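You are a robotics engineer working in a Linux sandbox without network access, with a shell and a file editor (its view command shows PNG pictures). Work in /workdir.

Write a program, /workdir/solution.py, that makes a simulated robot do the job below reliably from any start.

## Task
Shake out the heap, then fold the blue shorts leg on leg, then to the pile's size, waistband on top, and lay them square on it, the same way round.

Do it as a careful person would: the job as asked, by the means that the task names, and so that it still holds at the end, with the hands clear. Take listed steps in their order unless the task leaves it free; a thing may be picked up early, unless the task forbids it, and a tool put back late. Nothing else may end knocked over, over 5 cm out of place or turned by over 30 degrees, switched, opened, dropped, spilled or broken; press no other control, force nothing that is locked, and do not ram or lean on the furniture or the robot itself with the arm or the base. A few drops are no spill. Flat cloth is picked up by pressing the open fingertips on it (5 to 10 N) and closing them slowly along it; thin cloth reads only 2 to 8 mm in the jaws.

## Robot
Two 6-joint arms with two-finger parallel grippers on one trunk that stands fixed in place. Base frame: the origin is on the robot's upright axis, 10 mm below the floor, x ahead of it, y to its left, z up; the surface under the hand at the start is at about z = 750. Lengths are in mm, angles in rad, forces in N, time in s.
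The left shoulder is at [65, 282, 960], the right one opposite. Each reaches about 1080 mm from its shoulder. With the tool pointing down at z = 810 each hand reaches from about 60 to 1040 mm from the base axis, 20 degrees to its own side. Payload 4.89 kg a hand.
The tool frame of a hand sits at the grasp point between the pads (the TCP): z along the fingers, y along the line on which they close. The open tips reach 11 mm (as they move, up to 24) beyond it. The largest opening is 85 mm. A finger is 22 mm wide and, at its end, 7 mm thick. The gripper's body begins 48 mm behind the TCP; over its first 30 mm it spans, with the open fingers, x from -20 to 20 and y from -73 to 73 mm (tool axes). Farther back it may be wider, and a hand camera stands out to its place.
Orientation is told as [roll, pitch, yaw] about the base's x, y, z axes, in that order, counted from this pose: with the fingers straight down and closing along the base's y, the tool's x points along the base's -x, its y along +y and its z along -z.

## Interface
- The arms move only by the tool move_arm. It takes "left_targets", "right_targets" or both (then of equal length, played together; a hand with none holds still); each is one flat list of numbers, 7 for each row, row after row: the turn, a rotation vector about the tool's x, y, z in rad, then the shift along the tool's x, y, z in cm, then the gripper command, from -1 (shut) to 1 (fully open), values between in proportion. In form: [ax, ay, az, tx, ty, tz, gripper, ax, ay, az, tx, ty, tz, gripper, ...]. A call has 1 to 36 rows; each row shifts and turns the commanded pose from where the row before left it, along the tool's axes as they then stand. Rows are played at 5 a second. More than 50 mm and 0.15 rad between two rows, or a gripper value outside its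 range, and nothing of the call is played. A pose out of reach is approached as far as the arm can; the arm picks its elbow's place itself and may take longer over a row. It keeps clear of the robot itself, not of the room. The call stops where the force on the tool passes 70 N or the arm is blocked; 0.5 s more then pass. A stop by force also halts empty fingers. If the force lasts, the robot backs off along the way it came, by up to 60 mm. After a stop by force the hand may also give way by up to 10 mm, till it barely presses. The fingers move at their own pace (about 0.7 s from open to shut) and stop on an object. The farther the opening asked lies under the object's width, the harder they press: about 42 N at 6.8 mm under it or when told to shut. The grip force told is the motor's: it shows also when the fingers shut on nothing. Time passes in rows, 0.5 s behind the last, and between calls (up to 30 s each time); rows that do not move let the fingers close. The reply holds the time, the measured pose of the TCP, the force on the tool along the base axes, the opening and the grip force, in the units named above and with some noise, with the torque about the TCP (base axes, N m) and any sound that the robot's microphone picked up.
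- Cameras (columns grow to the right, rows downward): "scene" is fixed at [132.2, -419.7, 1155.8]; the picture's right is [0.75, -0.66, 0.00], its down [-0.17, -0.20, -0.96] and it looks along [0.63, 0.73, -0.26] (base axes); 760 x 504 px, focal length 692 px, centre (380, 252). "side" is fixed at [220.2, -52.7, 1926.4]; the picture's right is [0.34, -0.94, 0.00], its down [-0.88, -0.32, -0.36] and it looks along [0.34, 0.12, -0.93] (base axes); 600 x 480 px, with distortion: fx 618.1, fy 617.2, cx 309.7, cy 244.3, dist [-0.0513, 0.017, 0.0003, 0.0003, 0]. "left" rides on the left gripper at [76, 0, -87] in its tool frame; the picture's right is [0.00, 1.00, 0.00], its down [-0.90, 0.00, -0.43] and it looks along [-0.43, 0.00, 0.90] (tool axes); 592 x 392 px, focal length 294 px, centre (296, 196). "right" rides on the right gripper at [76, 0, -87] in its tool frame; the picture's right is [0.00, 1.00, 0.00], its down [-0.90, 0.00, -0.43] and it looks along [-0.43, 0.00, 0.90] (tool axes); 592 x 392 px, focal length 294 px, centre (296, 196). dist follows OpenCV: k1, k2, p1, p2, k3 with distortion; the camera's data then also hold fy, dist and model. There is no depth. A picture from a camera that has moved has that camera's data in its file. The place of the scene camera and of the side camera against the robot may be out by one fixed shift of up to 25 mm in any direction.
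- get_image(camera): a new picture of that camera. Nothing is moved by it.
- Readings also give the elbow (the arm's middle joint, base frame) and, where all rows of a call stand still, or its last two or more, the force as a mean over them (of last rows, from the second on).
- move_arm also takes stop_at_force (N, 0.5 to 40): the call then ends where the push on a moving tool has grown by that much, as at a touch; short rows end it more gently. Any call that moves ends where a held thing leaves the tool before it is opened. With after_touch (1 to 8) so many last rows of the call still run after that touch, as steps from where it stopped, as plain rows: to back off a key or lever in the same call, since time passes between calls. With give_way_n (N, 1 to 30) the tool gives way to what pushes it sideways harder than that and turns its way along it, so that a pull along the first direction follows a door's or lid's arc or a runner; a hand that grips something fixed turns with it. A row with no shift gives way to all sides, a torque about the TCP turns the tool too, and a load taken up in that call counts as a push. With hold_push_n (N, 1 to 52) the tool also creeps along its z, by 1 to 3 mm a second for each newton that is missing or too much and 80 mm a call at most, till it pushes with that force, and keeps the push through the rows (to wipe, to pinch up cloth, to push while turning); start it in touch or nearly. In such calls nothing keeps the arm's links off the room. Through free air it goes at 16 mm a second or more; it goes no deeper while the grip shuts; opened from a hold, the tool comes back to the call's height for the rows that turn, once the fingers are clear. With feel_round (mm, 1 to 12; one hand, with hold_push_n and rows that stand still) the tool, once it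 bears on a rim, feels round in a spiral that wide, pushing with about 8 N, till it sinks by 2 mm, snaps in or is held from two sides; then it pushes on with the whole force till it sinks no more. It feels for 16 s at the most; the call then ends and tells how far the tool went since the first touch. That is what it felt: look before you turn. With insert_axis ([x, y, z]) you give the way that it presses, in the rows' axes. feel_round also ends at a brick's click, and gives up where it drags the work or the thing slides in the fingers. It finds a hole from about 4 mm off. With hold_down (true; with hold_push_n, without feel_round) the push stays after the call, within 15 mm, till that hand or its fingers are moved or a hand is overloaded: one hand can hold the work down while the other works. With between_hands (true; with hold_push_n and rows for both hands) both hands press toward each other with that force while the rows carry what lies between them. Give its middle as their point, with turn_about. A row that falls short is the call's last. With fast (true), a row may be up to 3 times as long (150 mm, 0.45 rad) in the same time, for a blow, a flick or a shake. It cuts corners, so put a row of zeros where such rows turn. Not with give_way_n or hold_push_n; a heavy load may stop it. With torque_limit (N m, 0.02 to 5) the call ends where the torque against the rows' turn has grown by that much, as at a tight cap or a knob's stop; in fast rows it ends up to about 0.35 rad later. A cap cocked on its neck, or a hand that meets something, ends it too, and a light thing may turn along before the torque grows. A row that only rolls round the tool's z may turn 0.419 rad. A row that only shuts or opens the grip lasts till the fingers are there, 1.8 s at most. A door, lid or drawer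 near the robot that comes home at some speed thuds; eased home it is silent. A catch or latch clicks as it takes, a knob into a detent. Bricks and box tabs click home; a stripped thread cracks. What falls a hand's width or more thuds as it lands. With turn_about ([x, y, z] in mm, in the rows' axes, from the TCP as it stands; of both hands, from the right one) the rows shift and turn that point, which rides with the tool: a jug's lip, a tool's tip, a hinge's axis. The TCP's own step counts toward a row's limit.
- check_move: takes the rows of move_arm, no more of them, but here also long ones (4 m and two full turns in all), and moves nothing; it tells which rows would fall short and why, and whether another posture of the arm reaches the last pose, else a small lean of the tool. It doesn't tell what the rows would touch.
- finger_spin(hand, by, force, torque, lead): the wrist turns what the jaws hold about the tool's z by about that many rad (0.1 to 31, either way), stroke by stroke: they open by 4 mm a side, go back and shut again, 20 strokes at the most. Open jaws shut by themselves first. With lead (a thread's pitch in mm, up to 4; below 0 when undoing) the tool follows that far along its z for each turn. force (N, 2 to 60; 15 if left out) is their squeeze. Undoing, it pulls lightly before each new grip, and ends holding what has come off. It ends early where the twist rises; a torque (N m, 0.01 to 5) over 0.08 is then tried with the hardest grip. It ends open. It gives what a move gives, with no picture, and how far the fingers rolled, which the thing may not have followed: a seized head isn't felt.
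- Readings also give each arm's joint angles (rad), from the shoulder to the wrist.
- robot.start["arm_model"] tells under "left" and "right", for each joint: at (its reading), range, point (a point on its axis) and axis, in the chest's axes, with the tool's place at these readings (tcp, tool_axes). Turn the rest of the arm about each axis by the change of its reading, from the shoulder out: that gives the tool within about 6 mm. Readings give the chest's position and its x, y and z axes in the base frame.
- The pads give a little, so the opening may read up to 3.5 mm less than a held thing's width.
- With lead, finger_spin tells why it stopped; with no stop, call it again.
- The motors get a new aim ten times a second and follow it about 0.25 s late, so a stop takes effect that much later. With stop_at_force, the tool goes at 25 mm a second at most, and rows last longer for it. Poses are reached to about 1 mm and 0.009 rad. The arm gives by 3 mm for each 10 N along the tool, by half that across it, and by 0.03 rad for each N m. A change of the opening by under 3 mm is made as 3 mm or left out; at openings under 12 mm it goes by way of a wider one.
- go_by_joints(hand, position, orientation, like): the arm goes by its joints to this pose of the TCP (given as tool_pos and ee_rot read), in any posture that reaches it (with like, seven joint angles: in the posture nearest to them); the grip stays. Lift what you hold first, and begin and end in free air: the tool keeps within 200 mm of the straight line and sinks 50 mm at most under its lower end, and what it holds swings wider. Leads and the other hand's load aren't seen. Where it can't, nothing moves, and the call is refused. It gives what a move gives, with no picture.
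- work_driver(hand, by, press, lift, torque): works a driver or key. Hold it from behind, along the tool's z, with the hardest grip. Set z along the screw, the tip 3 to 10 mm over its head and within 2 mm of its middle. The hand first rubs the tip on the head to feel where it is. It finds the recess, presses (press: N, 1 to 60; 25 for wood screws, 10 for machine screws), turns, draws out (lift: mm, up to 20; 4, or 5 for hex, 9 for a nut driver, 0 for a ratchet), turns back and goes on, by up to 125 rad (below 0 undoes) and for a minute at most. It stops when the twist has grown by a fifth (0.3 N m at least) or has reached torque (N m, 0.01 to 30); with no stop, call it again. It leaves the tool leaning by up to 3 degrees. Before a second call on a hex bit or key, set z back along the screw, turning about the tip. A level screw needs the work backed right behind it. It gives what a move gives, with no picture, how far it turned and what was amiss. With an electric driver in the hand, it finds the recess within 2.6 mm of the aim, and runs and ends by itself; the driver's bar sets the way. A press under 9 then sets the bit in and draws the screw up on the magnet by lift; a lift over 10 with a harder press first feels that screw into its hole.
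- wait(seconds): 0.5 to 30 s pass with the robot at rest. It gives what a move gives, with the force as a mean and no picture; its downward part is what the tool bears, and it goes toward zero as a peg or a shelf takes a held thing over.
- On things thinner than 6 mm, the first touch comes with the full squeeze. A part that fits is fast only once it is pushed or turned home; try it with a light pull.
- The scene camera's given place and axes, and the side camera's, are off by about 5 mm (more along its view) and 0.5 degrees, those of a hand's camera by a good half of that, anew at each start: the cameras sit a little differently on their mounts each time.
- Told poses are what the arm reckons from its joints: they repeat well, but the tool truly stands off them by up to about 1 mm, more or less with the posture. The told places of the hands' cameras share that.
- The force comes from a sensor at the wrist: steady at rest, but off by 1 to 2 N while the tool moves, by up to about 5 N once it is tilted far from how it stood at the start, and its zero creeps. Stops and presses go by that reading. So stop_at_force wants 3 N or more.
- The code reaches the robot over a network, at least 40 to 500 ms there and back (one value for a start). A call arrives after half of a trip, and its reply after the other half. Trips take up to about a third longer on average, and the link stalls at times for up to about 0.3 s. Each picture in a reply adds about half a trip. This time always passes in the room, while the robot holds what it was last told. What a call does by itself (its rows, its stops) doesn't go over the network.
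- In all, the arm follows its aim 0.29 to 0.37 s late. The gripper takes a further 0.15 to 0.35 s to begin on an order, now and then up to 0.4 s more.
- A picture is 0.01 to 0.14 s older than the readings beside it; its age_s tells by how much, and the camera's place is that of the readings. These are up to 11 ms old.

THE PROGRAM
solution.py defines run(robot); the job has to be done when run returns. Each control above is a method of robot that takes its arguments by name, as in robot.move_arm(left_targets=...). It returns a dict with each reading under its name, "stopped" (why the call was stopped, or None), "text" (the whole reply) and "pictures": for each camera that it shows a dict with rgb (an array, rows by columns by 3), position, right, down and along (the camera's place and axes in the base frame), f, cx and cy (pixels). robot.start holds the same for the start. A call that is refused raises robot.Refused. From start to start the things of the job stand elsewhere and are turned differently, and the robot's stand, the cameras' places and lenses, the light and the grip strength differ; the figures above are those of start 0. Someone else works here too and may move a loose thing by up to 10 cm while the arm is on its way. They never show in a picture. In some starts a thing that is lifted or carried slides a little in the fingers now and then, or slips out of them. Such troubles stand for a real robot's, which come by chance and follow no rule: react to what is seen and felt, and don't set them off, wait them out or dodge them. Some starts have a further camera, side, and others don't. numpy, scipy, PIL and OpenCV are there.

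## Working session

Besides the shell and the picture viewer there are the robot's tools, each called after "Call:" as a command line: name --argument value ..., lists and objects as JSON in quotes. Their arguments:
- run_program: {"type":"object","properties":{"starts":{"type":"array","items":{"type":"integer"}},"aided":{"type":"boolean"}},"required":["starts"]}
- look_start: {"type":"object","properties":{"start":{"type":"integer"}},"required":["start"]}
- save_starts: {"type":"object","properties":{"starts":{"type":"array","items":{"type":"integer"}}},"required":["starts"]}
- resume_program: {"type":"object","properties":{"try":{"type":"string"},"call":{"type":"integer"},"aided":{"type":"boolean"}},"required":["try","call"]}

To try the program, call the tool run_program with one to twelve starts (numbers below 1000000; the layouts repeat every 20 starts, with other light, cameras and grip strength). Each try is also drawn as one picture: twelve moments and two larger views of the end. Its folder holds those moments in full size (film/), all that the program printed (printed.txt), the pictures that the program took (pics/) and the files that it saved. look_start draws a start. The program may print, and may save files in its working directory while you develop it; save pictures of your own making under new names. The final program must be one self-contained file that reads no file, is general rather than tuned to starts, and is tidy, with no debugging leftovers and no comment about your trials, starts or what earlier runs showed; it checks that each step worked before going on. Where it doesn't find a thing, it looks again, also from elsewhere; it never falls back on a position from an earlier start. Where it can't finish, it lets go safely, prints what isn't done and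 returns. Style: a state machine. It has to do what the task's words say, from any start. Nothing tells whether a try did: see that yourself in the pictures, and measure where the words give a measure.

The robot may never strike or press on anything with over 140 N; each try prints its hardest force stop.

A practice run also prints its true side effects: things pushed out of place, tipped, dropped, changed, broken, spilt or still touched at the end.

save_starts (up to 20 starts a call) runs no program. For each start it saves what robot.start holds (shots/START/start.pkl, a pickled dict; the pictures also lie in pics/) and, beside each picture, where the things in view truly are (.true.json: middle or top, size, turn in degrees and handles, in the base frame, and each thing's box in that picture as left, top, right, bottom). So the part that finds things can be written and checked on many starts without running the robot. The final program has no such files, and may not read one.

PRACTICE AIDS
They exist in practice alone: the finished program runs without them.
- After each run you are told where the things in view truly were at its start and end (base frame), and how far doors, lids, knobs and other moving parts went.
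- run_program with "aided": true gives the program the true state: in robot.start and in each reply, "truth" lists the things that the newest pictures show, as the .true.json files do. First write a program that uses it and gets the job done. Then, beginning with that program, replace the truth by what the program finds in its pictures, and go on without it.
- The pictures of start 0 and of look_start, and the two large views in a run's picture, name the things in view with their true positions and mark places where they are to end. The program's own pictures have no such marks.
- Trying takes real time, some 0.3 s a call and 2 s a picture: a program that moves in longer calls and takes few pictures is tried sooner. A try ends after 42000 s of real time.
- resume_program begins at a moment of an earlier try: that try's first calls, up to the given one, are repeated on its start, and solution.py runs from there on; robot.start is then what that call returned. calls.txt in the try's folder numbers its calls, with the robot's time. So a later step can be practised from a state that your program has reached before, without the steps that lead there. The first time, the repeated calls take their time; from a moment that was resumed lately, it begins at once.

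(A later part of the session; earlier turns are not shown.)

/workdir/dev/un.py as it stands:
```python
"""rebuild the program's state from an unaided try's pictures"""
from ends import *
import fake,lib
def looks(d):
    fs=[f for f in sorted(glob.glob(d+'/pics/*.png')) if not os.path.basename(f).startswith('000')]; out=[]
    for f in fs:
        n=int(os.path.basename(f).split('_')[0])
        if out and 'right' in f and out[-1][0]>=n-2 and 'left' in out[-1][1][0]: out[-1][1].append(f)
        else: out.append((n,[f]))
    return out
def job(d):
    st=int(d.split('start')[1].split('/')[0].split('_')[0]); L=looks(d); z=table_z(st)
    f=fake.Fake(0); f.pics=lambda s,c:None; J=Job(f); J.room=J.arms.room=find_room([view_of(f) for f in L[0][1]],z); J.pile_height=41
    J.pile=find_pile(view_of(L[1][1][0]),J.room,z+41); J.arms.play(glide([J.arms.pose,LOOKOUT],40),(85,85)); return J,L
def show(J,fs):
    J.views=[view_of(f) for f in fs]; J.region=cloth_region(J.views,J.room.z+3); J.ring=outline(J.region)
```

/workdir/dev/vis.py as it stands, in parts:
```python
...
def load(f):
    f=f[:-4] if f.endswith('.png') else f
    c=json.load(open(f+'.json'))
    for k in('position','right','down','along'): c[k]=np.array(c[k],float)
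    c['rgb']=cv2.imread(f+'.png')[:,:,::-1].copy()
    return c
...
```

Call:
run_program --starts '[221,222,224,225,226,228,229,231,232,234,237,239]'

```text
start 221: the program ran to its end; ended at 572 s after 232 calls; force stops 0; side effects: none; picture: runs/020_start221/film.png
truly, at the start (base frame, mm): blue shorts middle [655.0, -136.0, 769.0], its own corners (two of the hem, then the upper outer ends) [[607.0, -121.0, 737.0], [605.0, -239.0, 737.0], [712.0, -259.0, 740.0], [748.0, -113.0, 739.0]], the middle of its top edge [670.0, -213.0, 737.0], 18% lying open; letter flap of flat 7 middle [543.0, -726.0, 1036.0], turned to -0.0 degrees (shut 0.0, open 80.0); letter box door of flat 7 middle [542.0, -725.0, 1003.0], turned to 0.0 degrees (shut 0.0, open 88.0); letter box door of flat 5 middle [542.0, -725.0, 1128.0], turned to 0.0 degrees (shut 0.0, open 88.0); letter flap of flat 5 middle [543.0, -726.0, 1161.0], turned to -0.0 degrees (shut 0.0, open 80.0); letter box lock of flat 7 middle [442.0, -731.0, 986.0], turned to 0.0 degrees (shut 0.0, open 90.0); letter box lock of flat 5 middle [442.0, -731.0, 1111.0], turned to 0.0 degrees (shut 0.0, open 90.0); folded shorts middle [528.0, 194.0, 769.0], turned -95.0 degrees; folded shorts middle [519.0, 183.0, 753.0], turned -97.0 degrees; work board middle [533.0, 191.0, 741.0], turned -96.0 degrees; letter flap of flat 8 middle [273.0, -706.0, 1036.0], turned to -0.0 degrees (shut 0.0, open 80.0); letter box door of flat 8 middle [273.0, -706.0, 1003.0], turned to 0.0 degrees (shut 0.0, open 88.0); letter box door of flat 6 middle [273.0, -706.0, 1128.0], turned to 0.0 degrees (shut 0.0, open 88.0); letter flap of flat 6 middle [273.0, -706.0, 1161.0], turned to -0.0 degrees (shut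 0.0, open 80.0); guest towel middle [817.0, -687.0, 760.0], its own corners [[777.0, -685.0, 739.0], [897.0, -771.0, 739.0], [934.0, -649.0, 739.0], [661.0, -664.0, 739.0]], 26% lying open
truly, at the end (base frame, mm): blue shorts middle [518.0, 222.0, 789.0], its own corners (two of the hem, then the upper outer ends) [[587.0, 75.0, 796.0], [555.0, 53.0, 779.0], [654.0, 160.0, 799.0], [664.0, 183.0, 789.0]], the middle of its top edge [670.0, 336.0, 792.0], 31% lying open
truly, parts that move: letter flap of flat 7 turns from 0 (shut) to 80 (open) degrees: -0 at the start, -0 to -0 on the way, -0 at the end; letter box door of flat 7 turns from 0 (shut) to 88 (open) degrees: 0 at the start, 0 to 0 on the way, 0 at the end; letter box door of flat 5 turns from 0 (shut) to 88 (open) degrees: 0 at the start, 0 to 0 on the way, 0 at the end; letter flap of flat 5 turns from 0 (shut) to 80 (open) degrees: -0 at the start, -0 to -0 on the way, -0 at the end; letter box lock of flat 7 turns from 0 (shut) to 90 (open) degrees: 0 at the start, 0 to 0 on the way, 0 at the end; letter box lock of flat 5 turns from 0 (shut) to 90 (open) degrees: 0 at the start, 0 to 0 on the way, 0 at the end; letter flap of flat 8 turns from 0 (shut) to 80 (open) degrees: -0 at the start, -0 to -0 on the way, -0 at the end; letter box door of flat 8 turns from 0 (shut) to 88 (open) degrees: 0 at the start, 0 to 0 on the way, 0 at the end
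Trying again at 78 s: the cloth slipped out of the fingers.
Trying again at 204 s: the corners were not those of the waistband.
Trying again at 261 s: the arms have no room for the move.
Trying again at 261 s: the arms have no room for the move.
Trying again at 261 s: the arms have no room for the move.
Trying again at 328 s: the arms have no room for the move.
Trying again at 328 s: the arms have no room for the move.
Trying again at 328 s: the arms have no room for the move.

start 222: the program ran to its end; ended at 318 s after 139 calls; force stops 0; side effects: none; picture: runs/020_start222/film.png
truly, at the start (base frame, mm): blue shorts middle [653.0, 76.0, 773.0], its own corners (two of the hem, then the upper outer ends) [[677.0, 29.0, 744.0], [677.0, 142.0, 744.0], [703.0, 136.0, 772.0], [707.0, 58.0, 744.0]], the middle of its top edge [626.0, 157.0, 792.0], 21% lying open; folded shorts middle [396.0, 392.0, 776.0], turned -83.0 degrees; folded shorts middle [390.0, 378.0, 759.0], turned -86.0 degrees; work board middle [401.0, 390.0, 747.0], turned -85.0 degrees; letter flap of flat 7 middle [624.0, -500.0, 1043.0], turned to -0.0 degrees (shut 0.0, open 80.0); letter box door of flat 5 middle [624.0, -499.0, 1134.0], turned to 0.0 degrees (shut 0.0, open 88.0); letter box door of flat 7 middle [624.0, -499.0, 1009.0], turned to 0.0 degrees (shut 0.0, open 88.0); letter flap of flat 5 middle [624.0, -500.0, 1168.0], turned to -0.0 degrees (shut 0.0, open 80.0); letter box lock of flat 5 middle [526.0, -522.0, 1118.0], turned to 0.0 degrees (shut 0.0, open 90.0); letter box lock of flat 7 middle [526.0, -522.0, 993.0], turned to 0.0 degrees (shut 0.0, open 90.0)
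truly, at the end (base frame, mm): blue shorts middle [370.0, 405.0, 795.0], its own corners (two of the hem, then the upper outer ends) [[414.0, 239.0, 783.0], [448.0, 238.0, 794.0], [526.0, 379.0, 801.0], [518.0, 376.0, 808.0]], the middle of its top edge [508.0, 555.0, 804.0], 31% lying open; letter box door of flat 6 middle [355.0, -524.0, 1134.0], turned to 0.0 degrees (shut 0.0, open 88.0); letter flap of flat 5 middle [624.0, -500.0, 1168.0], turned to -0.0 degrees (shut 0.0, open 80.0); letter box lock of flat 5 middle [526.0, -522.0, 1118.0], turned to 0.0 degrees (shut 0.0, open 90.0)
truly, parts that move: letter flap of flat 7 turns from 0 (shut) to 80 (open) degrees: -0 at the start, -0 to -0 on the way, -0 at the end; letter box door of flat 5 turns from 0 (shut) to 88 (open) degrees: 0 at the start, 0 to 0 on the way, 0 at the end; letter box door of flat 7 turns from 0 (shut) to 88 (open) degrees: 0 at the start, 0 to 0 on the way, 0 at the end; letter flap of flat 5 turns from 0 (shut) to 80 (open) degrees: -0 at the start, -0 to -0 on the way, -0 at the end; letter box lock of flat 5 turns from 0 (shut) to 90 (open) degrees: 0 at the start, 0 to 0 on the way, 0 at the end; letter box lock of flat 7 turns from 0 (shut) to 90 (open) degrees: 0 at the start, 0 to 0 on the way, 0 at the end; letter flap of flat 6 turns from 0 (shut) to 80 (open) degrees: -0 at the start, -0 to -0 on the way, -0 at the end; letter box door of flat 6 turns from 0 (shut) to 88 (open) degrees: 0 at the start, 0 to 0 on the way, 0 at the end

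start 224: the program ran to its end; ended at 770 s after 293 calls; force stops 0; side effects: none; picture: runs/020_start224/film.png
truly, at the start (base frame, mm): blue shorts middle [630.0, -33.0, 765.0], its own corners (two of the hem, then the upper outer ends) [[678.0, -48.0, 733.0], [682.0, 69.0, 733.0], [575.0, 91.0, 736.0], [537.0, -55.0, 735.0]], the middle of its top edge [616.0, 44.0, 733.0], 18% lying open; folded shorts middle [475.0, 376.0, 765.0], turned -98.0 degrees; folded shorts middle [466.0, 368.0, 748.0], turned -101.0 degrees; work board middle [480.0, 373.0, 736.0], turned -99.0 degrees
truly, at the end (base frame, mm): blue shorts middle [462.0, 389.0, 784.0], its own corners (two of the hem, then the upper outer ends) [[474.0, 221.0, 790.0], [444.0, 230.0, 773.0], [598.0, 315.0, 806.0], [611.0, 332.0, 785.0]], the middle of its top edge [635.0, 490.0, 791.0], 31% lying open
truly, parts that move: letter box door of flat 8 turns from 0 (shut) to 88 (open) degrees: 0 at the start, 0 to 0 on the way, 0 at the end; letter box lock of flat 7 turns from 0 (shut) to 90 (open) degrees: 0 at the start, 0 to 0 on the way, 0 at the end; letter flap of flat 8 turns from 0 (shut) to 80 (open) degrees: -0 at the start, -0 to -0 on the way, -0 at the end; letter box door of flat 7 turns from 0 (shut) to 88 (open) degrees: 0 at the start, 0 to 0 on the way, 0 at the end; letter flap of flat 7 turns from 0 (shut) to 80 (open) degrees: -0 at the start, -0 to -0 on the way, -0 at the end; letter box door of flat 5 turns from 0 (shut) to 88 (open) degrees: 0 at the start, 0 to 0 on the way, 0 at the end

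start 225: the program ran to its end; ended at 458 s after 169 calls; force stops 0; side effects: none; picture: runs/020_start225/film.png
truly, at the start (base frame, mm): blue shorts middle [637.0, 47.0, 778.0], its own corners (two of the hem, then the upper outer ends) [[686.0, 39.0, 747.0], [673.0, 156.0, 747.0], [564.0, 162.0, 750.0], [547.0, 12.0, 748.0]], the middle of its top edge [612.0, 121.0, 747.0], 18% lying open; letter flap of flat 7 middle [604.0, -513.0, 1045.0], turned to -0.0 degrees (shut 0.0, open 80.0); letter box door of flat 7 middle [604.0, -512.0, 1012.0], turned to 0.0 degrees (shut 0.0, open 88.0); letter box door of flat 5 middle [604.0, -512.0, 1137.0], turned to 0.0 degrees (shut 0.0, open 88.0); letter flap of flat 5 middle [604.0, -513.0, 1170.0], turned to -0.0 degrees (shut 0.0, open 80.0); letter box lock of flat 7 middle [505.0, -532.0, 995.0], turned to 0.0 degrees (shut 0.0, open 90.0); letter box lock of flat 5 middle [505.0, -532.0, 1120.0], turned to 0.0 degrees (shut 0.0, open 90.0); folded shorts middle [439.0, 421.0, 778.0], turned -86.0 degrees; folded shorts middle [433.0, 407.0, 762.0], turned -88.0 degrees; work board middle [445.0, 419.0, 750.0], turned -87.0 degrees; letter flap of flat 8 middle [334.0, -529.0, 1045.0], turned to -0.0 degrees (shut 0.0, open 80.0); letter box door of flat 8 middle [334.0, -528.0, 1012.0], turned to 0.0 degrees (shut 0.0, open 88.0)
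truly, at the end (base frame, mm): blue shorts middle [418.0, 443.0, 799.0], its own corners (two of the hem, then the upper outer ends) [[462.0, 281.0, 788.0], [492.0, 325.0, 797.0], [577.0, 422.0, 797.0], [572.0, 398.0, 807.0]], the middle of its top edge [562.0, 576.0, 812.0], 30% lying open; letter flap of flat 5 middle [604.0, -513.0, 1170.0], turned to -0.0 degrees (shut 0.0, open 80.0); letter box door of flat 6 middle [334.0, -528.0, 1137.0], turned to 0.0 degrees (shut 0.0, open 88.0)
truly, parts that move: letter flap of flat 7 turns from 0 (shut) to 80 (open) degrees: -0 at the start, -0 to -0 on the way, -0 at the end; letter box door of flat 7 turns from 0 (shut) to 88 (open) degrees: 0 at the start, 0 to 0 on the way, 0 at the end; letter box door of flat 5 turns from 0 (shut) to 88 (open) degrees: 0 at the start, 0 to 0 on the way, 0 at the end; letter flap of flat 5 turns from 0 (shut) to 80 (open) degrees: -0 at the start, -0 to -0 on the way, -0 at the end; letter box lock of flat 7 turns from 0 (shut) to 90 (open) degrees: 0 at the start, 0 to 0 on the way, 0 at the end; letter box lock of flat 5 turns from 0 (shut) to 90 (open) degrees: 0 at the start, 0 to 0 on the way, 0 at the end; letter flap of flat 8 turns from 0 (shut) to 80 (open) degrees: -0 at the start, -0 to -0 on the way, -0 at the end; letter box door of flat 8 turns from 0 (shut) to 88 (open) degrees: 0 at the start, 0 to 0 on the way, 0 at the end
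Trying again at 82 s: the cloth slipped out of the fingers.
Trying again at 108 s: the cloth slipped out of the fingers.

start 226: the program ran to its end; ended at 285 s after 125 calls; force stops 0; side effects: none; picture: runs/020_start226/film.png
truly, at the start (base frame, mm): blue shorts middle [604.0, 29.0, 779.0], its own corners (two of the hem, then the upper outer ends) [[585.0, 78.0, 750.0], [573.0, -34.0, 750.0], [548.0, -25.0, 777.0], [552.0, 53.0, 750.0]], the middle of its top edge [621.0, -55.0, 798.0], 21% lying open; folded shorts middle [464.0, 404.0, 781.0], turned -97.0 degrees; folded shorts middle [456.0, 398.0, 765.0], turned -99.0 degrees; work board middle [469.0, 400.0, 753.0], turned -98.0 degrees; work board middle [856.0, 161.0, 1373.0], turned -92.0 degrees; letter box door of flat 7 middle [534.0, -551.0, 1015.0], turned to 0.0 degrees (shut 0.0, open 88.0); letter flap of flat 7 middle [534.0, -552.0, 1048.0], turned to -0.0 degrees (shut 0.0, open 80.0); letter box door of flat 5 middle [534.0, -551.0, 1140.0], turned to 0.0 degrees (shut 0.0, open 88.0); letter flap of flat 5 middle [534.0, -552.0, 1173.0], turned to -0.0 degrees (shut 0.0, open 80.0); guest towel middle [806.0, -501.0, 772.0], its own corners [[766.0, -501.0, 751.0], [889.0, -581.0, 751.0], [921.0, -458.0, 751.0], [650.0, -485.0, 751.0]], 26% lying open
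truly, at the end (base frame, mm): blue shorts middle [451.0, 420.0, 800.0], its own corners (two of the hem, then the upper outer ends) [[480.0, 243.0, 801.0], [511.0, 271.0, 799.0], [600.0, 355.0, 799.0], [591.0, 353.0, 817.0]], the middle of its top edge [622.0, 520.0, 812.0], 31% lying open; work board middle [856.0, 161.0, 1373.0], turned -92.0 degrees; letter flap of flat 5 middle [534.0, -552.0, 1173.0], turned to -0.0 degrees (shut 0.0, open 80.0)
truly, parts that move: letter box door of flat 7 turns from 0 (shut) to 88 (open) degrees: 0 at the start, 0 to 0 on the way, 0 at the end; letter flap of flat 7 turns from 0 (shut) to 80 (open) degrees: -0 at the start, -0 to -0 on the way, -0 at the end; letter box door of flat 5 turns from 0 (shut) to 88 (open) degrees: 0 at the start, 0 to 0 on the way, 0 at the end; letter flap of flat 5 turns from 0 (shut) to 80 (open) degrees: -0 at the start, -0 to -0 on the way, -0 at the end; letter box door of flat 8 turns from 0 (shut) to 88 (open) degrees: 0 at the start, 0 to 0 on the way, 0 at the end; letter box lock of flat 7 turns from 0 (shut) to 90 (open) degrees: 0 at the start, 0 to 0 on the way, 0 at the end; letter flap of flat 8 turns from 0 (shut) to 80 (open) degrees: -0 at the start, -0 to -0 on the way, -0 at the end; letter box lock of flat 5 turns from 0 (shut) to 90 (open) degrees: 0 at the start, 0 to 0 on the way, 0 at the end

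start 228: the program ran to its end; ended at 412 s after 176 calls; force stops 0; side effects: none; picture: runs/020_start228/film.png
truly, at the start (base frame, mm): blue shorts middle [647.0, 21.0, 782.0], its own corners (two of the hem, then the upper outer ends) [[598.0, 28.0, 750.0], [614.0, -88.0, 750.0], [723.0, -91.0, 753.0], [736.0, 58.0, 752.0]], the middle of its top edge [674.0, -52.0, 750.0], 18% lying open; folded shorts middle [454.0, 342.0, 782.0], turned -93.0 degrees; folded shorts middle [448.0, 338.0, 765.0], turned -95.0 degrees; work board middle [459.0, 339.0, 753.0], turned -94.0 degrees; letter box door of flat 5 middle [628.0, -578.0, 1140.0], turned to 0.0 degrees (shut 0.0, open 88.0); letter flap of flat 7 middle [629.0, -579.0, 1049.0], turned to -0.0 degrees (shut 0.0, open 80.0); letter flap of flat 5 middle [629.0, -579.0, 1174.0], turned to -0.0 degrees (shut 0.0, open 80.0); letter box door of flat 7 middle [628.0, -578.0, 1015.0], turned to 0.0 degrees (shut 0.0, open 88.0)
truly, at the end (base frame, mm): blue shorts middle [442.0, 361.0, 800.0], its own corners (two of the hem, then the upper outer ends) [[507.0, 199.0, 803.0], [453.0, 201.0, 791.0], [581.0, 312.0, 825.0], [593.0, 309.0, 803.0]], the middle of its top edge [597.0, 484.0, 807.0], 31% lying open
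truly, parts that move: letter box door of flat 5 turns from 0 (shut) to 88 (open) degrees: 0 at the start, 0 to 0 on the way, 0 at the end; letter flap of flat 7 turns from 0 (shut) to 80 (open) degrees: -0 at the start, -0 to -0 on the way, -0 at the end; letter flap of flat 5 turns from 0 (shut) to 80 (open) degrees: -0 at the start, -0 to -0 on the way, -0 at the end; letter box door of flat 7 turns from 0 (shut) to 88 (open) degrees: 0 at the start, 0 to 0 on the way, 0 at the end; letter box door of flat 8 turns from 0 (shut) to 88 (open) degrees: 0 at the start, 0 to 0 on the way, 0 at the end; letter box lock of flat 7 turns from 0 (shut) to 90 (open) degrees: 0 at the start, 0 to 0 on the way, 0 at the end; letter flap of flat 8 turns from 0 (shut) to 80 (open) degrees: -0 at the start, -0 to -0 on the way, -0 at the end

start 229: the program ran to its end; ended at 426 s after 159 calls; force stops 0; side effects: none; picture: runs/020_start229/film.png
truly, at the start (base frame, mm): blue shorts middle [674.0, -104.0, 780.0], its own corners (two of the hem, then the upper outer ends) [[689.0, -154.0, 751.0], [710.0, -43.0, 751.0], [735.0, -54.0, 779.0], [724.0, -132.0, 751.0]], the middle of its top edge [664.0, -18.0, 799.0], 21% lying open; folded shorts middle [527.0, 263.0, 783.0], turned -99.0 degrees; folded shorts middle [518.0, 255.0, 766.0], turned -102.0 degrees; work board middle [532.0, 259.0, 754.0], turned -101.0 degrees; letter box door of flat 7 middle [532.0, -661.0, 1016.0], turned to 0.0 degrees (shut 0.0, open 88.0); work board middle [911.0, 23.0, 1374.0], turned -96.0 degrees
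truly, at the end (base frame, mm): blue shorts middle [514.0, 284.0, 801.0], its own corners (two of the hem, then the upper outer ends) [[521.0, 131.0, 801.0], [524.0, 138.0, 815.0], [670.0, 229.0, 799.0], [649.0, 219.0, 805.0]], the middle of its top edge [677.0, 389.0, 818.0], 31% lying open
truly, parts that move: letter box door of flat 7 turns from 0 (shut) to 88 (open) degrees: 0 at the start, 0 to 0 on the way, 0 at the end; letter box door of flat 8 turns from 0 (shut) to 88 (open) degrees: 0 at the start, 0 to 0 on the way, 0 at the end; letter box lock of flat 7 turns from 0 (shut) to 90 (open) degrees: 0 at the start, 0 to 0 on the way, 0 at the end; letter flap of flat 7 turns from 0 (shut) to 80 (open) degrees: -0 at the start, -0 to -0 on the way, -0 at the end
Trying again at 78 s: the pinch caught no cloth.
Trying again at 129 s: the cloth slipped out of the fingers.

start 231: the program ran to its end; ended at 382 s after 157 calls; force stops 0; side effects: none; picture: runs/020_start231/film.png
truly, at the start (base frame, mm): blue shorts middle [673.0, 36.0, 772.0], its own corners (two of the hem, then the upper outer ends) [[698.0, -10.0, 742.0], [697.0, 103.0, 742.0], [723.0, 97.0, 770.0], [728.0, 19.0, 742.0]], the middle of its top edge [646.0, 118.0, 791.0], 21% lying open; letter box door of flat 7 middle [646.0, -538.0, 1008.0], turned to 0.0 degrees (shut 0.0, open 88.0); letter flap of flat 7 middle [646.0, -539.0, 1041.0], turned to -0.0 degrees (shut 0.0, open 80.0); folded shorts middle [426.0, 385.0, 774.0], turned -78.0 degrees; folded shorts middle [422.0, 375.0, 758.0], turned -80.0 degrees; work board middle [432.0, 383.0, 745.0], turned -79.0 degrees; letter box door of flat 5 middle [646.0, -538.0, 1133.0], turned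 to 0.0 degrees (shut 0.0, open 88.0); letter box lock of flat 7 middle [548.0, -562.0, 991.0], turned to 0.0 degrees (shut 0.0, open 90.0); letter flap of flat 5 middle [646.0, -539.0, 1166.0], turned to -0.0 degrees (shut 0.0, open 80.0); letter box lock of flat 5 middle [548.0, -562.0, 1116.0], turned to 0.0 degrees (shut 0.0, open 90.0)
truly, at the end (base frame, mm): blue shorts middle [417.0, 395.0, 792.0], its own corners (two of the hem, then the upper outer ends) [[492.0, 245.0, 786.0], [536.0, 255.0, 786.0], [574.0, 390.0, 787.0], [562.0, 388.0, 801.0]], the middle of its top edge [525.0, 555.0, 803.0], 31% lying open
truly, parts that move: letter box door of flat 7 turns from 0 (shut) to 88 (open) degrees: 0 at the start, 0 to 0 on the way, 0 at the end; letter flap of flat 7 turns from 0 (shut) to 80 (open) degrees: -0 at the start, -0 to -0 on the way, -0 at the end; letter box door of flat 5 turns from 0 (shut) to 88 (open) degrees: 0 at the start, 0 to 0 on the way, 0 at the end; letter box lock of flat 7 turns from 0 (shut) to 90 (open) degrees: 0 at the start, 0 to 0 on the way, 0 at the end; letter flap of flat 5 turns from 0 (shut) to 80 (open) degrees: -0 at the start, -0 to -0 on the way, -0 at the end; letter box lock of flat 5 turns from 0 (shut) to 90 (open) degrees: 0 at the start, 0 to 0 on the way, 0 at the end; letter box door of flat 8 turns from 0 (shut) to 88 (open) degrees: 0 at the start, 0 to 0 on the way, 0 at the end; letter flap of flat 8 turns from 0 (shut) to 80 (open) degrees: -0 at the start, -0 to -0 on the way, -0 at the end

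start 232: the program ran to its end; ended at 1050 s after 362 calls; force stops 0; side effects: none; picture: runs/020_start232/film.png
truly, at the start (base frame, mm): blue shorts middle [625.0, 82.0, 773.0], its own corners (two of the hem, then the upper outer ends) [[601.0, 128.0, 744.0], [602.0, 15.0, 744.0], [576.0, 21.0, 771.0], [571.0, 99.0, 744.0]], the middle of its top edge [653.0, 0.0, 792.0], 21% lying open; letter box door of flat 7 middle [626.0, -503.0, 1009.0], turned to 0.0 degrees (shut 0.0, open 88.0); letter flap of flat 7 middle [626.0, -503.0, 1043.0], turned to -0.0 degrees (shut 0.0, open 80.0); letter box door of flat 5 middle [626.0, -503.0, 1134.0], turned to 0.0 degrees (shut 0.0, open 88.0); letter box lock of flat 7 middle [528.0, -526.0, 992.0], turned to 0.0 degrees (shut 0.0, open 90.0); letter flap of flat 5 middle [626.0, -503.0, 1168.0], turned to -0.0 degrees (shut 0.0, open 80.0); letter box lock of flat 5 middle [528.0, -526.0, 1117.0], turned to 0.0 degrees (shut 0.0, open 90.0); folded shorts middle [457.0, 430.0, 776.0], turned -69.0 degrees; folded shorts middle [452.0, 426.0, 759.0], turned -71.0 degrees; work board middle [463.0, 430.0, 747.0], turned -70.0 degrees; letter box door of flat 8 middle [357.0, -528.0, 1009.0], turned to 0.0 degrees (shut 0.0, open 88.0); guest towel middle [891.0, -420.0, 766.0], its own corners [[851.0, -425.0, 746.0], [983.0, -490.0, 745.0], [1000.0, -363.0, 745.0], [733.0, -423.0, 745.0]], 26% lying open
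truly, at the end (base frame, mm): blue shorts middle [447.0, 450.0, 794.0], its own corners (two of the hem, then the upper outer ends) [[565.0, 355.0, 794.0], [550.0, 304.0, 788.0], [598.0, 455.0, 818.0], [603.0, 473.0, 781.0]], the middle of its top edge [551.0, 604.0, 804.0], 31% lying open; letter box door of flat 6 middle [357.0, -528.0, 1134.0], turned to 0.0 degrees (shut 0.0, open 88.0); letter flap of flat 5 middle [626.0, -503.0, 1168.0], turned to -0.0 degrees (shut 0.0, open 80.0)
truly, parts that move: letter box door of flat 7 turns from 0 (shut) to 88 (open) degrees: 0 at the start, 0 to 0 on the way, 0 at the end; letter flap of flat 7 turns from 0 (shut) to 80 (open) degrees: -0 at the start, -0 to -0 on the way, -0 at the end; letter box door of flat 5 turns from 0 (shut) to 88 (open) degrees: 0 at the start, 0 to 0 on the way, 0 at the end; letter box lock of flat 7 turns from 0 (shut) to 90 (open) degrees: 0 at the start, 0 to 0 on the way, 0 at the end; letter flap of flat 5 turns from 0 (shut) to 80 (open) degrees: -0 at the start, -0 to -0 on the way, -0 at the end; letter box lock of flat 5 turns from 0 (shut) to 90 (open) degrees: 0 at the start, 0 to 0 on the way, 0 at the end; letter box door of flat 8 turns from 0 (shut) to 88 (open) degrees: 0 at the start, 0 to 0 on the way, 0 at the end; letter flap of flat 6 turns from 0 (shut) to 80 (open) degrees: -0 at the start, -0 to -0 on the way, -0 at the end
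Trying again at 88 s: the cloth slipped out of the fingers.
Trying again at 815 s: the pinch caught no cloth.
Trying again at 838 s: the pinch caught no cloth.

start 234: the program ran to its end; ended at 634 s after 233 calls; force stops 0; side effects: none; picture: runs/020_start234/film.png
truly, at the start (base frame, mm): blue shorts middle [615.0, 52.0, 767.0], its own corners (two of the hem, then the upper outer ends) [[664.0, 43.0, 735.0], [652.0, 160.0, 735.0], [543.0, 167.0, 738.0], [525.0, 18.0, 737.0]], the middle of its top edge [590.0, 126.0, 735.0], 18% lying open; folded shorts middle [433.0, 435.0, 767.0], turned -89.0 degrees; folded shorts middle [426.0, 424.0, 750.0], turned -91.0 degrees; work board middle [439.0, 433.0, 738.0], turned -90.0 degrees
truly, at the end (base frame, mm): blue shorts middle [425.0, 442.0, 786.0], its own corners (two of the hem, then the upper outer ends) [[495.0, 279.0, 784.0], [454.0, 268.0, 765.0], [559.0, 388.0, 806.0], [575.0, 414.0, 784.0]], the middle of its top edge [574.0, 564.0, 796.0], 32% lying open; work board middle [843.0, 228.0, 1358.0], turned -87.0 degrees; letter flap of flat 5 middle [578.0, -508.0, 1159.0], turned to -0.0 degrees (shut 0.0, open 80.0); letter box door of flat 6 middle [308.0, -521.0, 1125.0], turned to 0.0 degrees (shut 0.0, open 88.0); letter box door of flat 5 middle [577.0, -507.0, 1125.0], turned to 0.0 degrees (shut 0.0, open 88.0); letter box lock of flat 5 middle [478.0, -526.0, 1109.0], turned to 0.0 degrees (shut 0.0, open 90.0)
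truly, parts that move: letter box door of flat 6 turns from 0 (shut) to 88 (open) degrees: 0 at the start, 0 to 0 on the way, 0 at the end; letter flap of flat 5 turns from 0 (shut) to 80 (open) degrees: -0 at the start, -0 to -0 on the way, -0 at the end; letter box door of flat 8 turns from 0 (shut) to 88 (open) degrees: 0 at the start, 0 to 0 on the way, 0 at the end; letter box lock of flat 7 turns from 0 (shut) to 90 (open) degrees: 0 at the start, 0 to 0 on the way, 0 at the end; letter flap of flat 8 turns from 0 (shut) to 80 (open) degrees: -0 at the start, -0 to -0 on the way, -0 at the end; letter box door of flat 7 turns from 0 (shut) to 88 (open) degrees: 0 at the start, 0 to 0 on the way, 0 at the end; letter flap of flat 7 turns from 0 (shut) to 80 (open) degrees: -0 at the start, -0 to -0 on the way, -0 at the end; letter box lock of flat 5 turns from 0 (shut) to 90 (open) degrees: 0 at the start, 0 to 0 on the way, 0 at the end

start 237: the program ran to its end; ended at 802 s after 327 calls; force stops 0; side effects: none; picture: runs/020_start237/film.png
truly, at the start (base frame, mm): blue shorts middle [641.0, -57.0, 771.0], its own corners (two of the hem, then the upper outer ends) [[688.0, -72.0, 739.0], [694.0, 45.0, 739.0], [588.0, 68.0, 742.0], [547.0, -76.0, 741.0]], the middle of its top edge [628.0, 21.0, 739.0], 18% lying open; letter box door of flat 5 middle [519.0, -603.0, 1130.0], turned to 0.0 degrees (shut 0.0, open 88.0); letter flap of flat 5 middle [519.0, -604.0, 1163.0], turned to -0.0 degrees (shut 0.0, open 80.0); letter flap of flat 7 middle [519.0, -604.0, 1038.0], turned to -0.0 degrees (shut 0.0, open 80.0); letter box door of flat 7 middle [519.0, -603.0, 1005.0], turned to 0.0 degrees (shut 0.0, open 88.0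); letter box lock of flat 5 middle [418.0, -607.0, 1113.0], turned to 0.0 degrees (shut 0.0, open 90.0); letter box lock of flat 7 middle [418.0, -607.0, 988.0], turned to 0.0 degrees (shut 0.0, open 90.0); folded shorts middle [493.0, 390.0, 771.0], turned -96.0 degrees; folded shorts middle [484.0, 378.0, 755.0], turned -99.0 degrees; work board middle [499.0, 387.0, 743.0], turned -97.0 degrees; letter box door of flat 6 middle [251.0, -576.0, 1130.0], turned to 0.0 degrees (shut 0.0, open 88.0); letter flap of flat 6 middle [251.0, -577.0, 1163.0], turned to -0.0 degrees (shut 0.0, open 80.0); letter flap of flat 8 middle [251.0, -577.0, 1038.0], turned to -0.0 degrees (shut 0.0, open 80.0); letter box door of flat 8 middle [251.0, -576.0, 1005.0], turned to 0.0 degrees (shut 0.0, open 88.0)
truly, at the end (base frame, mm): blue shorts middle [481.0, 401.0, 792.0], its own corners (two of the hem, then the upper outer ends) [[506.0, 241.0, 793.0], [460.0, 243.0, 780.0], [618.0, 332.0, 800.0], [638.0, 345.0, 783.0]], the middle of its top edge [646.0, 506.0, 798.0], 29% lying open
truly, parts that move: letter box door of flat 5 turns from 0 (shut) to 88 (open) degrees: 0 at the start, 0 to 0 on the way, 0 at the end; letter flap of flat 5 turns from 0 (shut) to 80 (open) degrees: -0 at the start, -0 to -0 on the way, -0 at the end; letter flap of flat 7 turns from 0 (shut) to 80 (open) degrees: -0 at the start, -0 to -0 on the way, -0 at the end; letter box door of flat 7 turns from 0 (shut) to 88 (open) degrees: 0 at the start, 0 to 0 on the way, 0 at the end; letter box lock of flat 5 turns from 0 (shut) to 90 (open) degrees: 0 at the start, 0 to 0 on the way, 0 at the end; letter box lock of flat 7 turns from 0 (shut) to 90 (open) degrees: 0 at the start, 0 to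 0 on the way, 0 at the end; letter box door of flat 6 turns from 0 (shut) to 88 (open) degrees: 0 at the start, 0 to 0 on the way, 0 at the end; letter flap of flat 6 turns from 0 (shut) to 80 (open) degrees: -0 at the start, -0 to -0 on the way, -0 at the end
Folding the shorts anew: they are off its edges.
Trying again at 371 s: the cloth slipped out of the fingers.
Trying again at 438 s: the tail of the shorts is not to be seen.
Trying again at 475 s: the cloth slipped out of the fingers.
Trying again at 500 s: the cloth slipped out of the fingers.
Trying again at 525 s: the cloth slipped out of the fingers.

start 239: the program ran to its end; ended at 327 s after 125 calls; force stops 0; side effects: none; picture: runs/020_start239/film.png
truly, at the start (base frame, mm): blue shorts middle [629.0, 21.0, 769.0], its own corners (two of the hem, then the upper outer ends) [[647.0, -28.0, 740.0], [660.0, 84.0, 739.0], [686.0, 74.0, 767.0], [680.0, -4.0, 740.0]], the middle of its top edge [612.0, 105.0, 788.0], 21% lying open; folded shorts middle [445.0, 421.0, 771.0], turned -82.0 degrees; folded shorts middle [442.0, 414.0, 755.0], turned -84.0 degrees; work board middle [451.0, 420.0, 743.0], turned -83.0 degrees
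truly, at the end (base frame, mm): blue shorts middle [433.0, 440.0, 790.0], its own corners (two of the hem, then the upper outer ends) [[491.0, 284.0, 787.0], [533.0, 280.0, 779.0], [590.0, 431.0, 793.0], [566.0, 429.0, 796.0]], the middle of its top edge [559.0, 589.0, 807.0], 31% lying open; letter flap of flat 5 middle [528.0, -547.0, 1163.0], turned to -0.0 degrees (shut 0.0, open 80.0)
truly, parts that move: letter box door of flat 8 turns from 0 (shut) to 88 (open) degrees: 0 at the start, 0 to 0 on the way, 0 at the end; letter box lock of flat 7 turns from 0 (shut) to 90 (open) degrees: 0 at the start, 0 to 0 on the way, 0 at the end; letter flap of flat 8 turns from 0 (shut) to 80 (open) degrees: -0 at the start, -0 to -0 on the way, -0 at the end; letter box door of flat 7 turns from 0 (shut) to 88 (open) degrees: 0 at the start, 0 to 0 on the way, 0 at the end; letter flap of flat 7 turns from 0 (shut) to 80 (open) degrees: -0 at the start, -0 to -0 on the way, -0 at the end; letter flap of flat 5 turns from 0 (shut) to 80 (open) degrees: -0 at the start, -0 to -0 on the way, -0 at the end; letter box door of flat 5 turns from 0 (shut) to 88 (open) degrees: 0 at the start, 0 to 0 on the way, 0 at the end; letter box door of flat 6 turns from 0 (shut) to 88 (open) degrees: 0 at the start, 0 to 0 on the way, 0 at the end
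```

```bash
cd /workdir/dev && python3 - <<'E'
import json
d=json.load(open('pz.json'))
d.update({"221":769,"222":776,"224":765,"225":778,"226":781,"228":782,"229":783,"231":774,"232":776,"234":767,"237":771,"239":771})
json.dump(d,open('pz.json','w'))
E
python3 meas.py ../runs/020_start*; python3 ends.py ../v/a.png 4 440 ../runs/020_start*; cmp ../solution.py solution_020.py && echo same; wc ../solution.py; cat meas.py
```

```text
ref 1 0 0 10 [4, 3, 3, 13]
221 274 END beyond(waist,left,fold,right) -5 4 0 -10 | size -5 -5 | stick 2 3 5 4 [6, 6, 8, 8] turn 0.04 share 0.94 crease 0.77
222 172 END beyond(waist,left,fold,right) -5 -5 6 3 | size 1 -2 | stick 3 1 3 8 [6, 4, 6, 11] turn -0.04 share 0.86 crease 0.63
224 342 END beyond(waist,left,fold,right) 4 -7 5 -3 | size 9 -10 | stick 4 5 2 7 [7, 8, 5, 10] turn -0.06 share 0.87 crease 0.86
225 206 END beyond(waist,left,fold,right) 0 0 5 -13 | size 5 -13 | stick 3 2 4 5 [6, 6, 8, 9] turn -0.00 share 0.85 crease 0.71
226 154 END beyond(waist,left,fold,right) 3 -10 2 -3 | size 6 -13 | stick 5 4 4 5 [8, 8, 7, 9] turn -0.00 share 0.90 crease 0.60
228 213 END beyond(waist,left,fold,right) -1 -3 0 -4 | size -1 -7 | stick 2 1 4 6 [6, 5, 7, 10] turn 0.01 share 0.91 crease 0.62
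229 195 END beyond(waist,left,fold,right) 5 -1 3 -8 | size 8 -9 | stick 9 2 2 9 [11, 5, 5, 12] turn -0.00 share 0.84 crease 0.57
231 191 END beyond(waist,left,fold,right) 2 -7 -8 4 | size -6 -4 | stick 7 3 2 11 [9, 7, 5, 14] turn 0.05 share 0.93 crease 0.70
232 414 END beyond(waist,left,fold,right) 11 -9 -7 -2 | size 4 -11 | stick 4 2 4 10 [8, 5, 7, 13] turn -0.00 share 0.88 crease 1.02
234 278 END beyond(waist,left,fold,right) 5 -13 1 6 | size 6 -7 | stick 2 2 3 4 [6, 5, 6, 8] turn -0.05 share 0.85 crease 0.69
237 183 rej beyond(waist,left,fold,right) -7 -2 14 0 | size 8 -2 | stick 9 3 5 7 [11, 7, 8, 10] turn -0.03 share 0.89 crease 0.81
237 376 END beyond(waist,left,fold,right) 5 -5 -4 4 | size 2 -2 | stick 4 6 10 13 [7, 9, 11, 13] turn -0.06 share 0.80 crease 0.72
239 157 END beyond(waist,left,fold,right) 3 -1 -7 -5 | size -4 -6 | stick 4 3 3 10 [8, 7, 6, 12] turn 0.02 share 0.93 crease 0.71
mean [ 1.77 -4.51  0.76 -2.47] median [ 3.11 -5.33  0.71 -3.1 ] sd [4.93 4.59 6.12 5.47]
221 274_left.png min [  1. -13.] max-pile [ 6. -9.] size [272. 312.]
222 172_left.png min [ 3. -3.] max-pile [17.  5.] size [281. 316.]
224 342_left.png min [-5.  5.] max-pile [15.  3.] size [287. 306.]
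225 206_left.png min [-6. -5.] max-pile [  9. -10.] size [283. 303.]
226 154_left.png min [-7. 12.] max-pile [9. 7.] size [283. 303.]
228 213_left.png min [-6. -4.] max-pile [ 4. -2.] size [277. 309.]
229 195_left.png min [-7. -2.] max-pile [12. -3.] size [285. 306.]
231 191_left.png min [-9.  4.] max-pile [-5.  9.] size [272. 313.]
232 414_left.png min [-20.   0.] max-pile [-6. -2.] size [281. 306.]
234 278_left.png min [-8. 10.] max-pile [ 9. 11.] size [284. 310.]
237 376_left.png min [-5.  2.] max-pile [8. 8.] size [280. 314.]
239 157_left.png min [-9. -5.] max-pile [-3. -2.] size [273. 311.]
same
 1289  7427 61289 ../solution.py
"""all packets of unaided tries: edges beyond the pile's true box (278x317), size, stick-out from the own body"""
from un import *
def stick(own,share):
    out=[]
    for sg in (-1,1):
        for ax in (0,1):
            x=sg*own[:,ax]; e=np.arange(x.max(),x.max()-80,-1.0); n=np.array([((x<=k+2)&(x>k-2)).sum() for k in e])*CELL**2/4
            out.append(np.argmax(n>share*np.ptp(own[:,1-ax])))
    return out
def pct(own,p): return np.r_[np.percentile(own,p,axis=0)-own.min(0),own.max(0)-np.percentile(own,100-p,axis=0)].round().astype(int).tolist()
F=Frame(500,300,0.1); own=F.own(GRID[filled(F.at(PACKET))]); print('ref',*stick(own,.3),pct(own,1)); rows=[]
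for d in sys.argv[1:]:
    J,L=job(d); over=[(n,view_of(fs[0])) for n,fs in L[2:] if len(fs)==1 and 'left' in fs[0]]; top=J.room.z+41
    over=[(n,v) for n,v in over if J.room.uv(v.origin)[1]<340 and v.origin[2]<1400]; P=None
    for n,v in over:
        reg=cloth_region([v],top+10)
        if not sample(reg,J.pile.at([(130,130)]))[0]: P=find_pile(v,J.room,top); continue
        own=P.own(outline(reg)); b=np.r_[(-5.5,-4.5)-own.min(0),own.max(0)-(272.5,312.5)]; G,share=fit_pattern(PACKET,reg,[P.angle]); cells=P.own(GRID[reg])
        cr=creasing([v],top+20,reg&filled(G.at(PACKET_CORE))); last=n==over[-1][0]
        print(d[-3:],n,'END' if last else 'rej','beyond(waist,left,fold,right)',*b.round().astype(int),'| size',*(b[:2]+b[2:]).round().astype(int),'| stick',*stick(cells,.3),pct(cells,1),'turn %.2f share %.2f crease %.2f'%(wrap(G.angle-P.angle),share,cr)); rows.append(b)
print('mean',np.mean(rows,0),'median',np.median(rows,0),'sd',np.std(rows,0))
```

View /workdir/v/a.png

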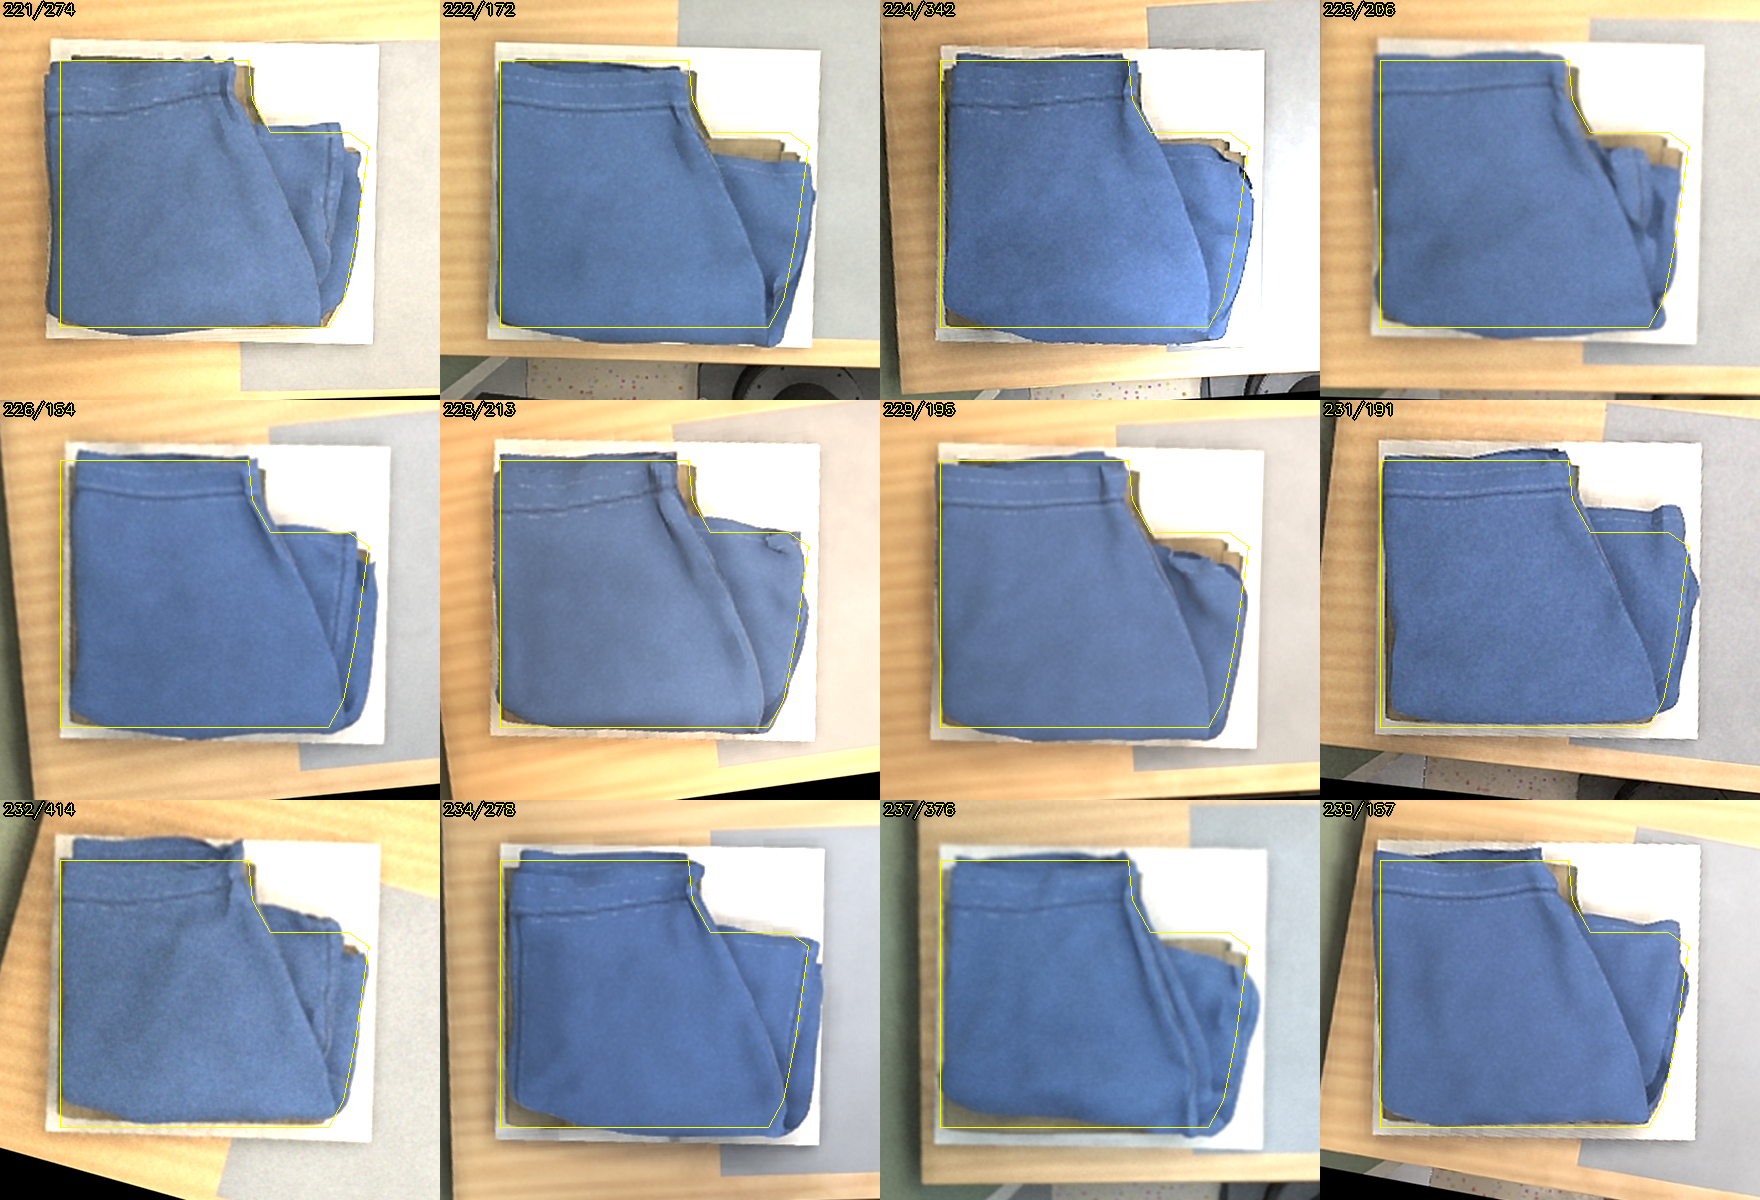

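```bash
cd /workdir && for d in runs/020_start*; do echo "$d: $(tail -n 2 $d/printed.txt | tr '\n' '|')"; done; ls runs/020_start237 runs/020_start237/film; grep -nE "open\(|imread|imwrite|pickle|truth|\.save|np\.load|start [0-9]|trial|debug|TODO" solution.py; python3 -m pyflakes solution.py 2>&1 | head
```

```text
runs/020_start221: Trying again at 328 s: the arms have no room for the move.|Trying again at 328 s: the arms have no room for the move.|
runs/020_start222: 
runs/020_start224: 
runs/020_start225: Trying again at 82 s: the cloth slipped out of the fingers.|Trying again at 108 s: the cloth slipped out of the fingers.|
runs/020_start226: 
runs/020_start228: 
runs/020_start229: Trying again at 78 s: the pinch caught no cloth.|Trying again at 129 s: the cloth slipped out of the fingers.|
runs/020_start231: 
runs/020_start232: Trying again at 815 s: the pinch caught no cloth.|Trying again at 838 s: the pinch caught no cloth.|
runs/020_start234: 
runs/020_start237: Trying again at 500 s: the cloth slipped out of the fingers.|Trying again at 525 s: the cloth slipped out of the fingers.|
runs/020_start239: 
runs/020_start237:
calls.txt
film
film.png
pics
printed.txt
solution.py

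runs/020_start237/film:
00_0s.png
01_26s.png
02_66s.png
03_93s.png
04_137s.png
05_175s.png
06_248s.png
07_311s.png
08_442s.png
09_555s.png
10_732s.png
11_802s.png
python3.13: No module named pyflakes
```

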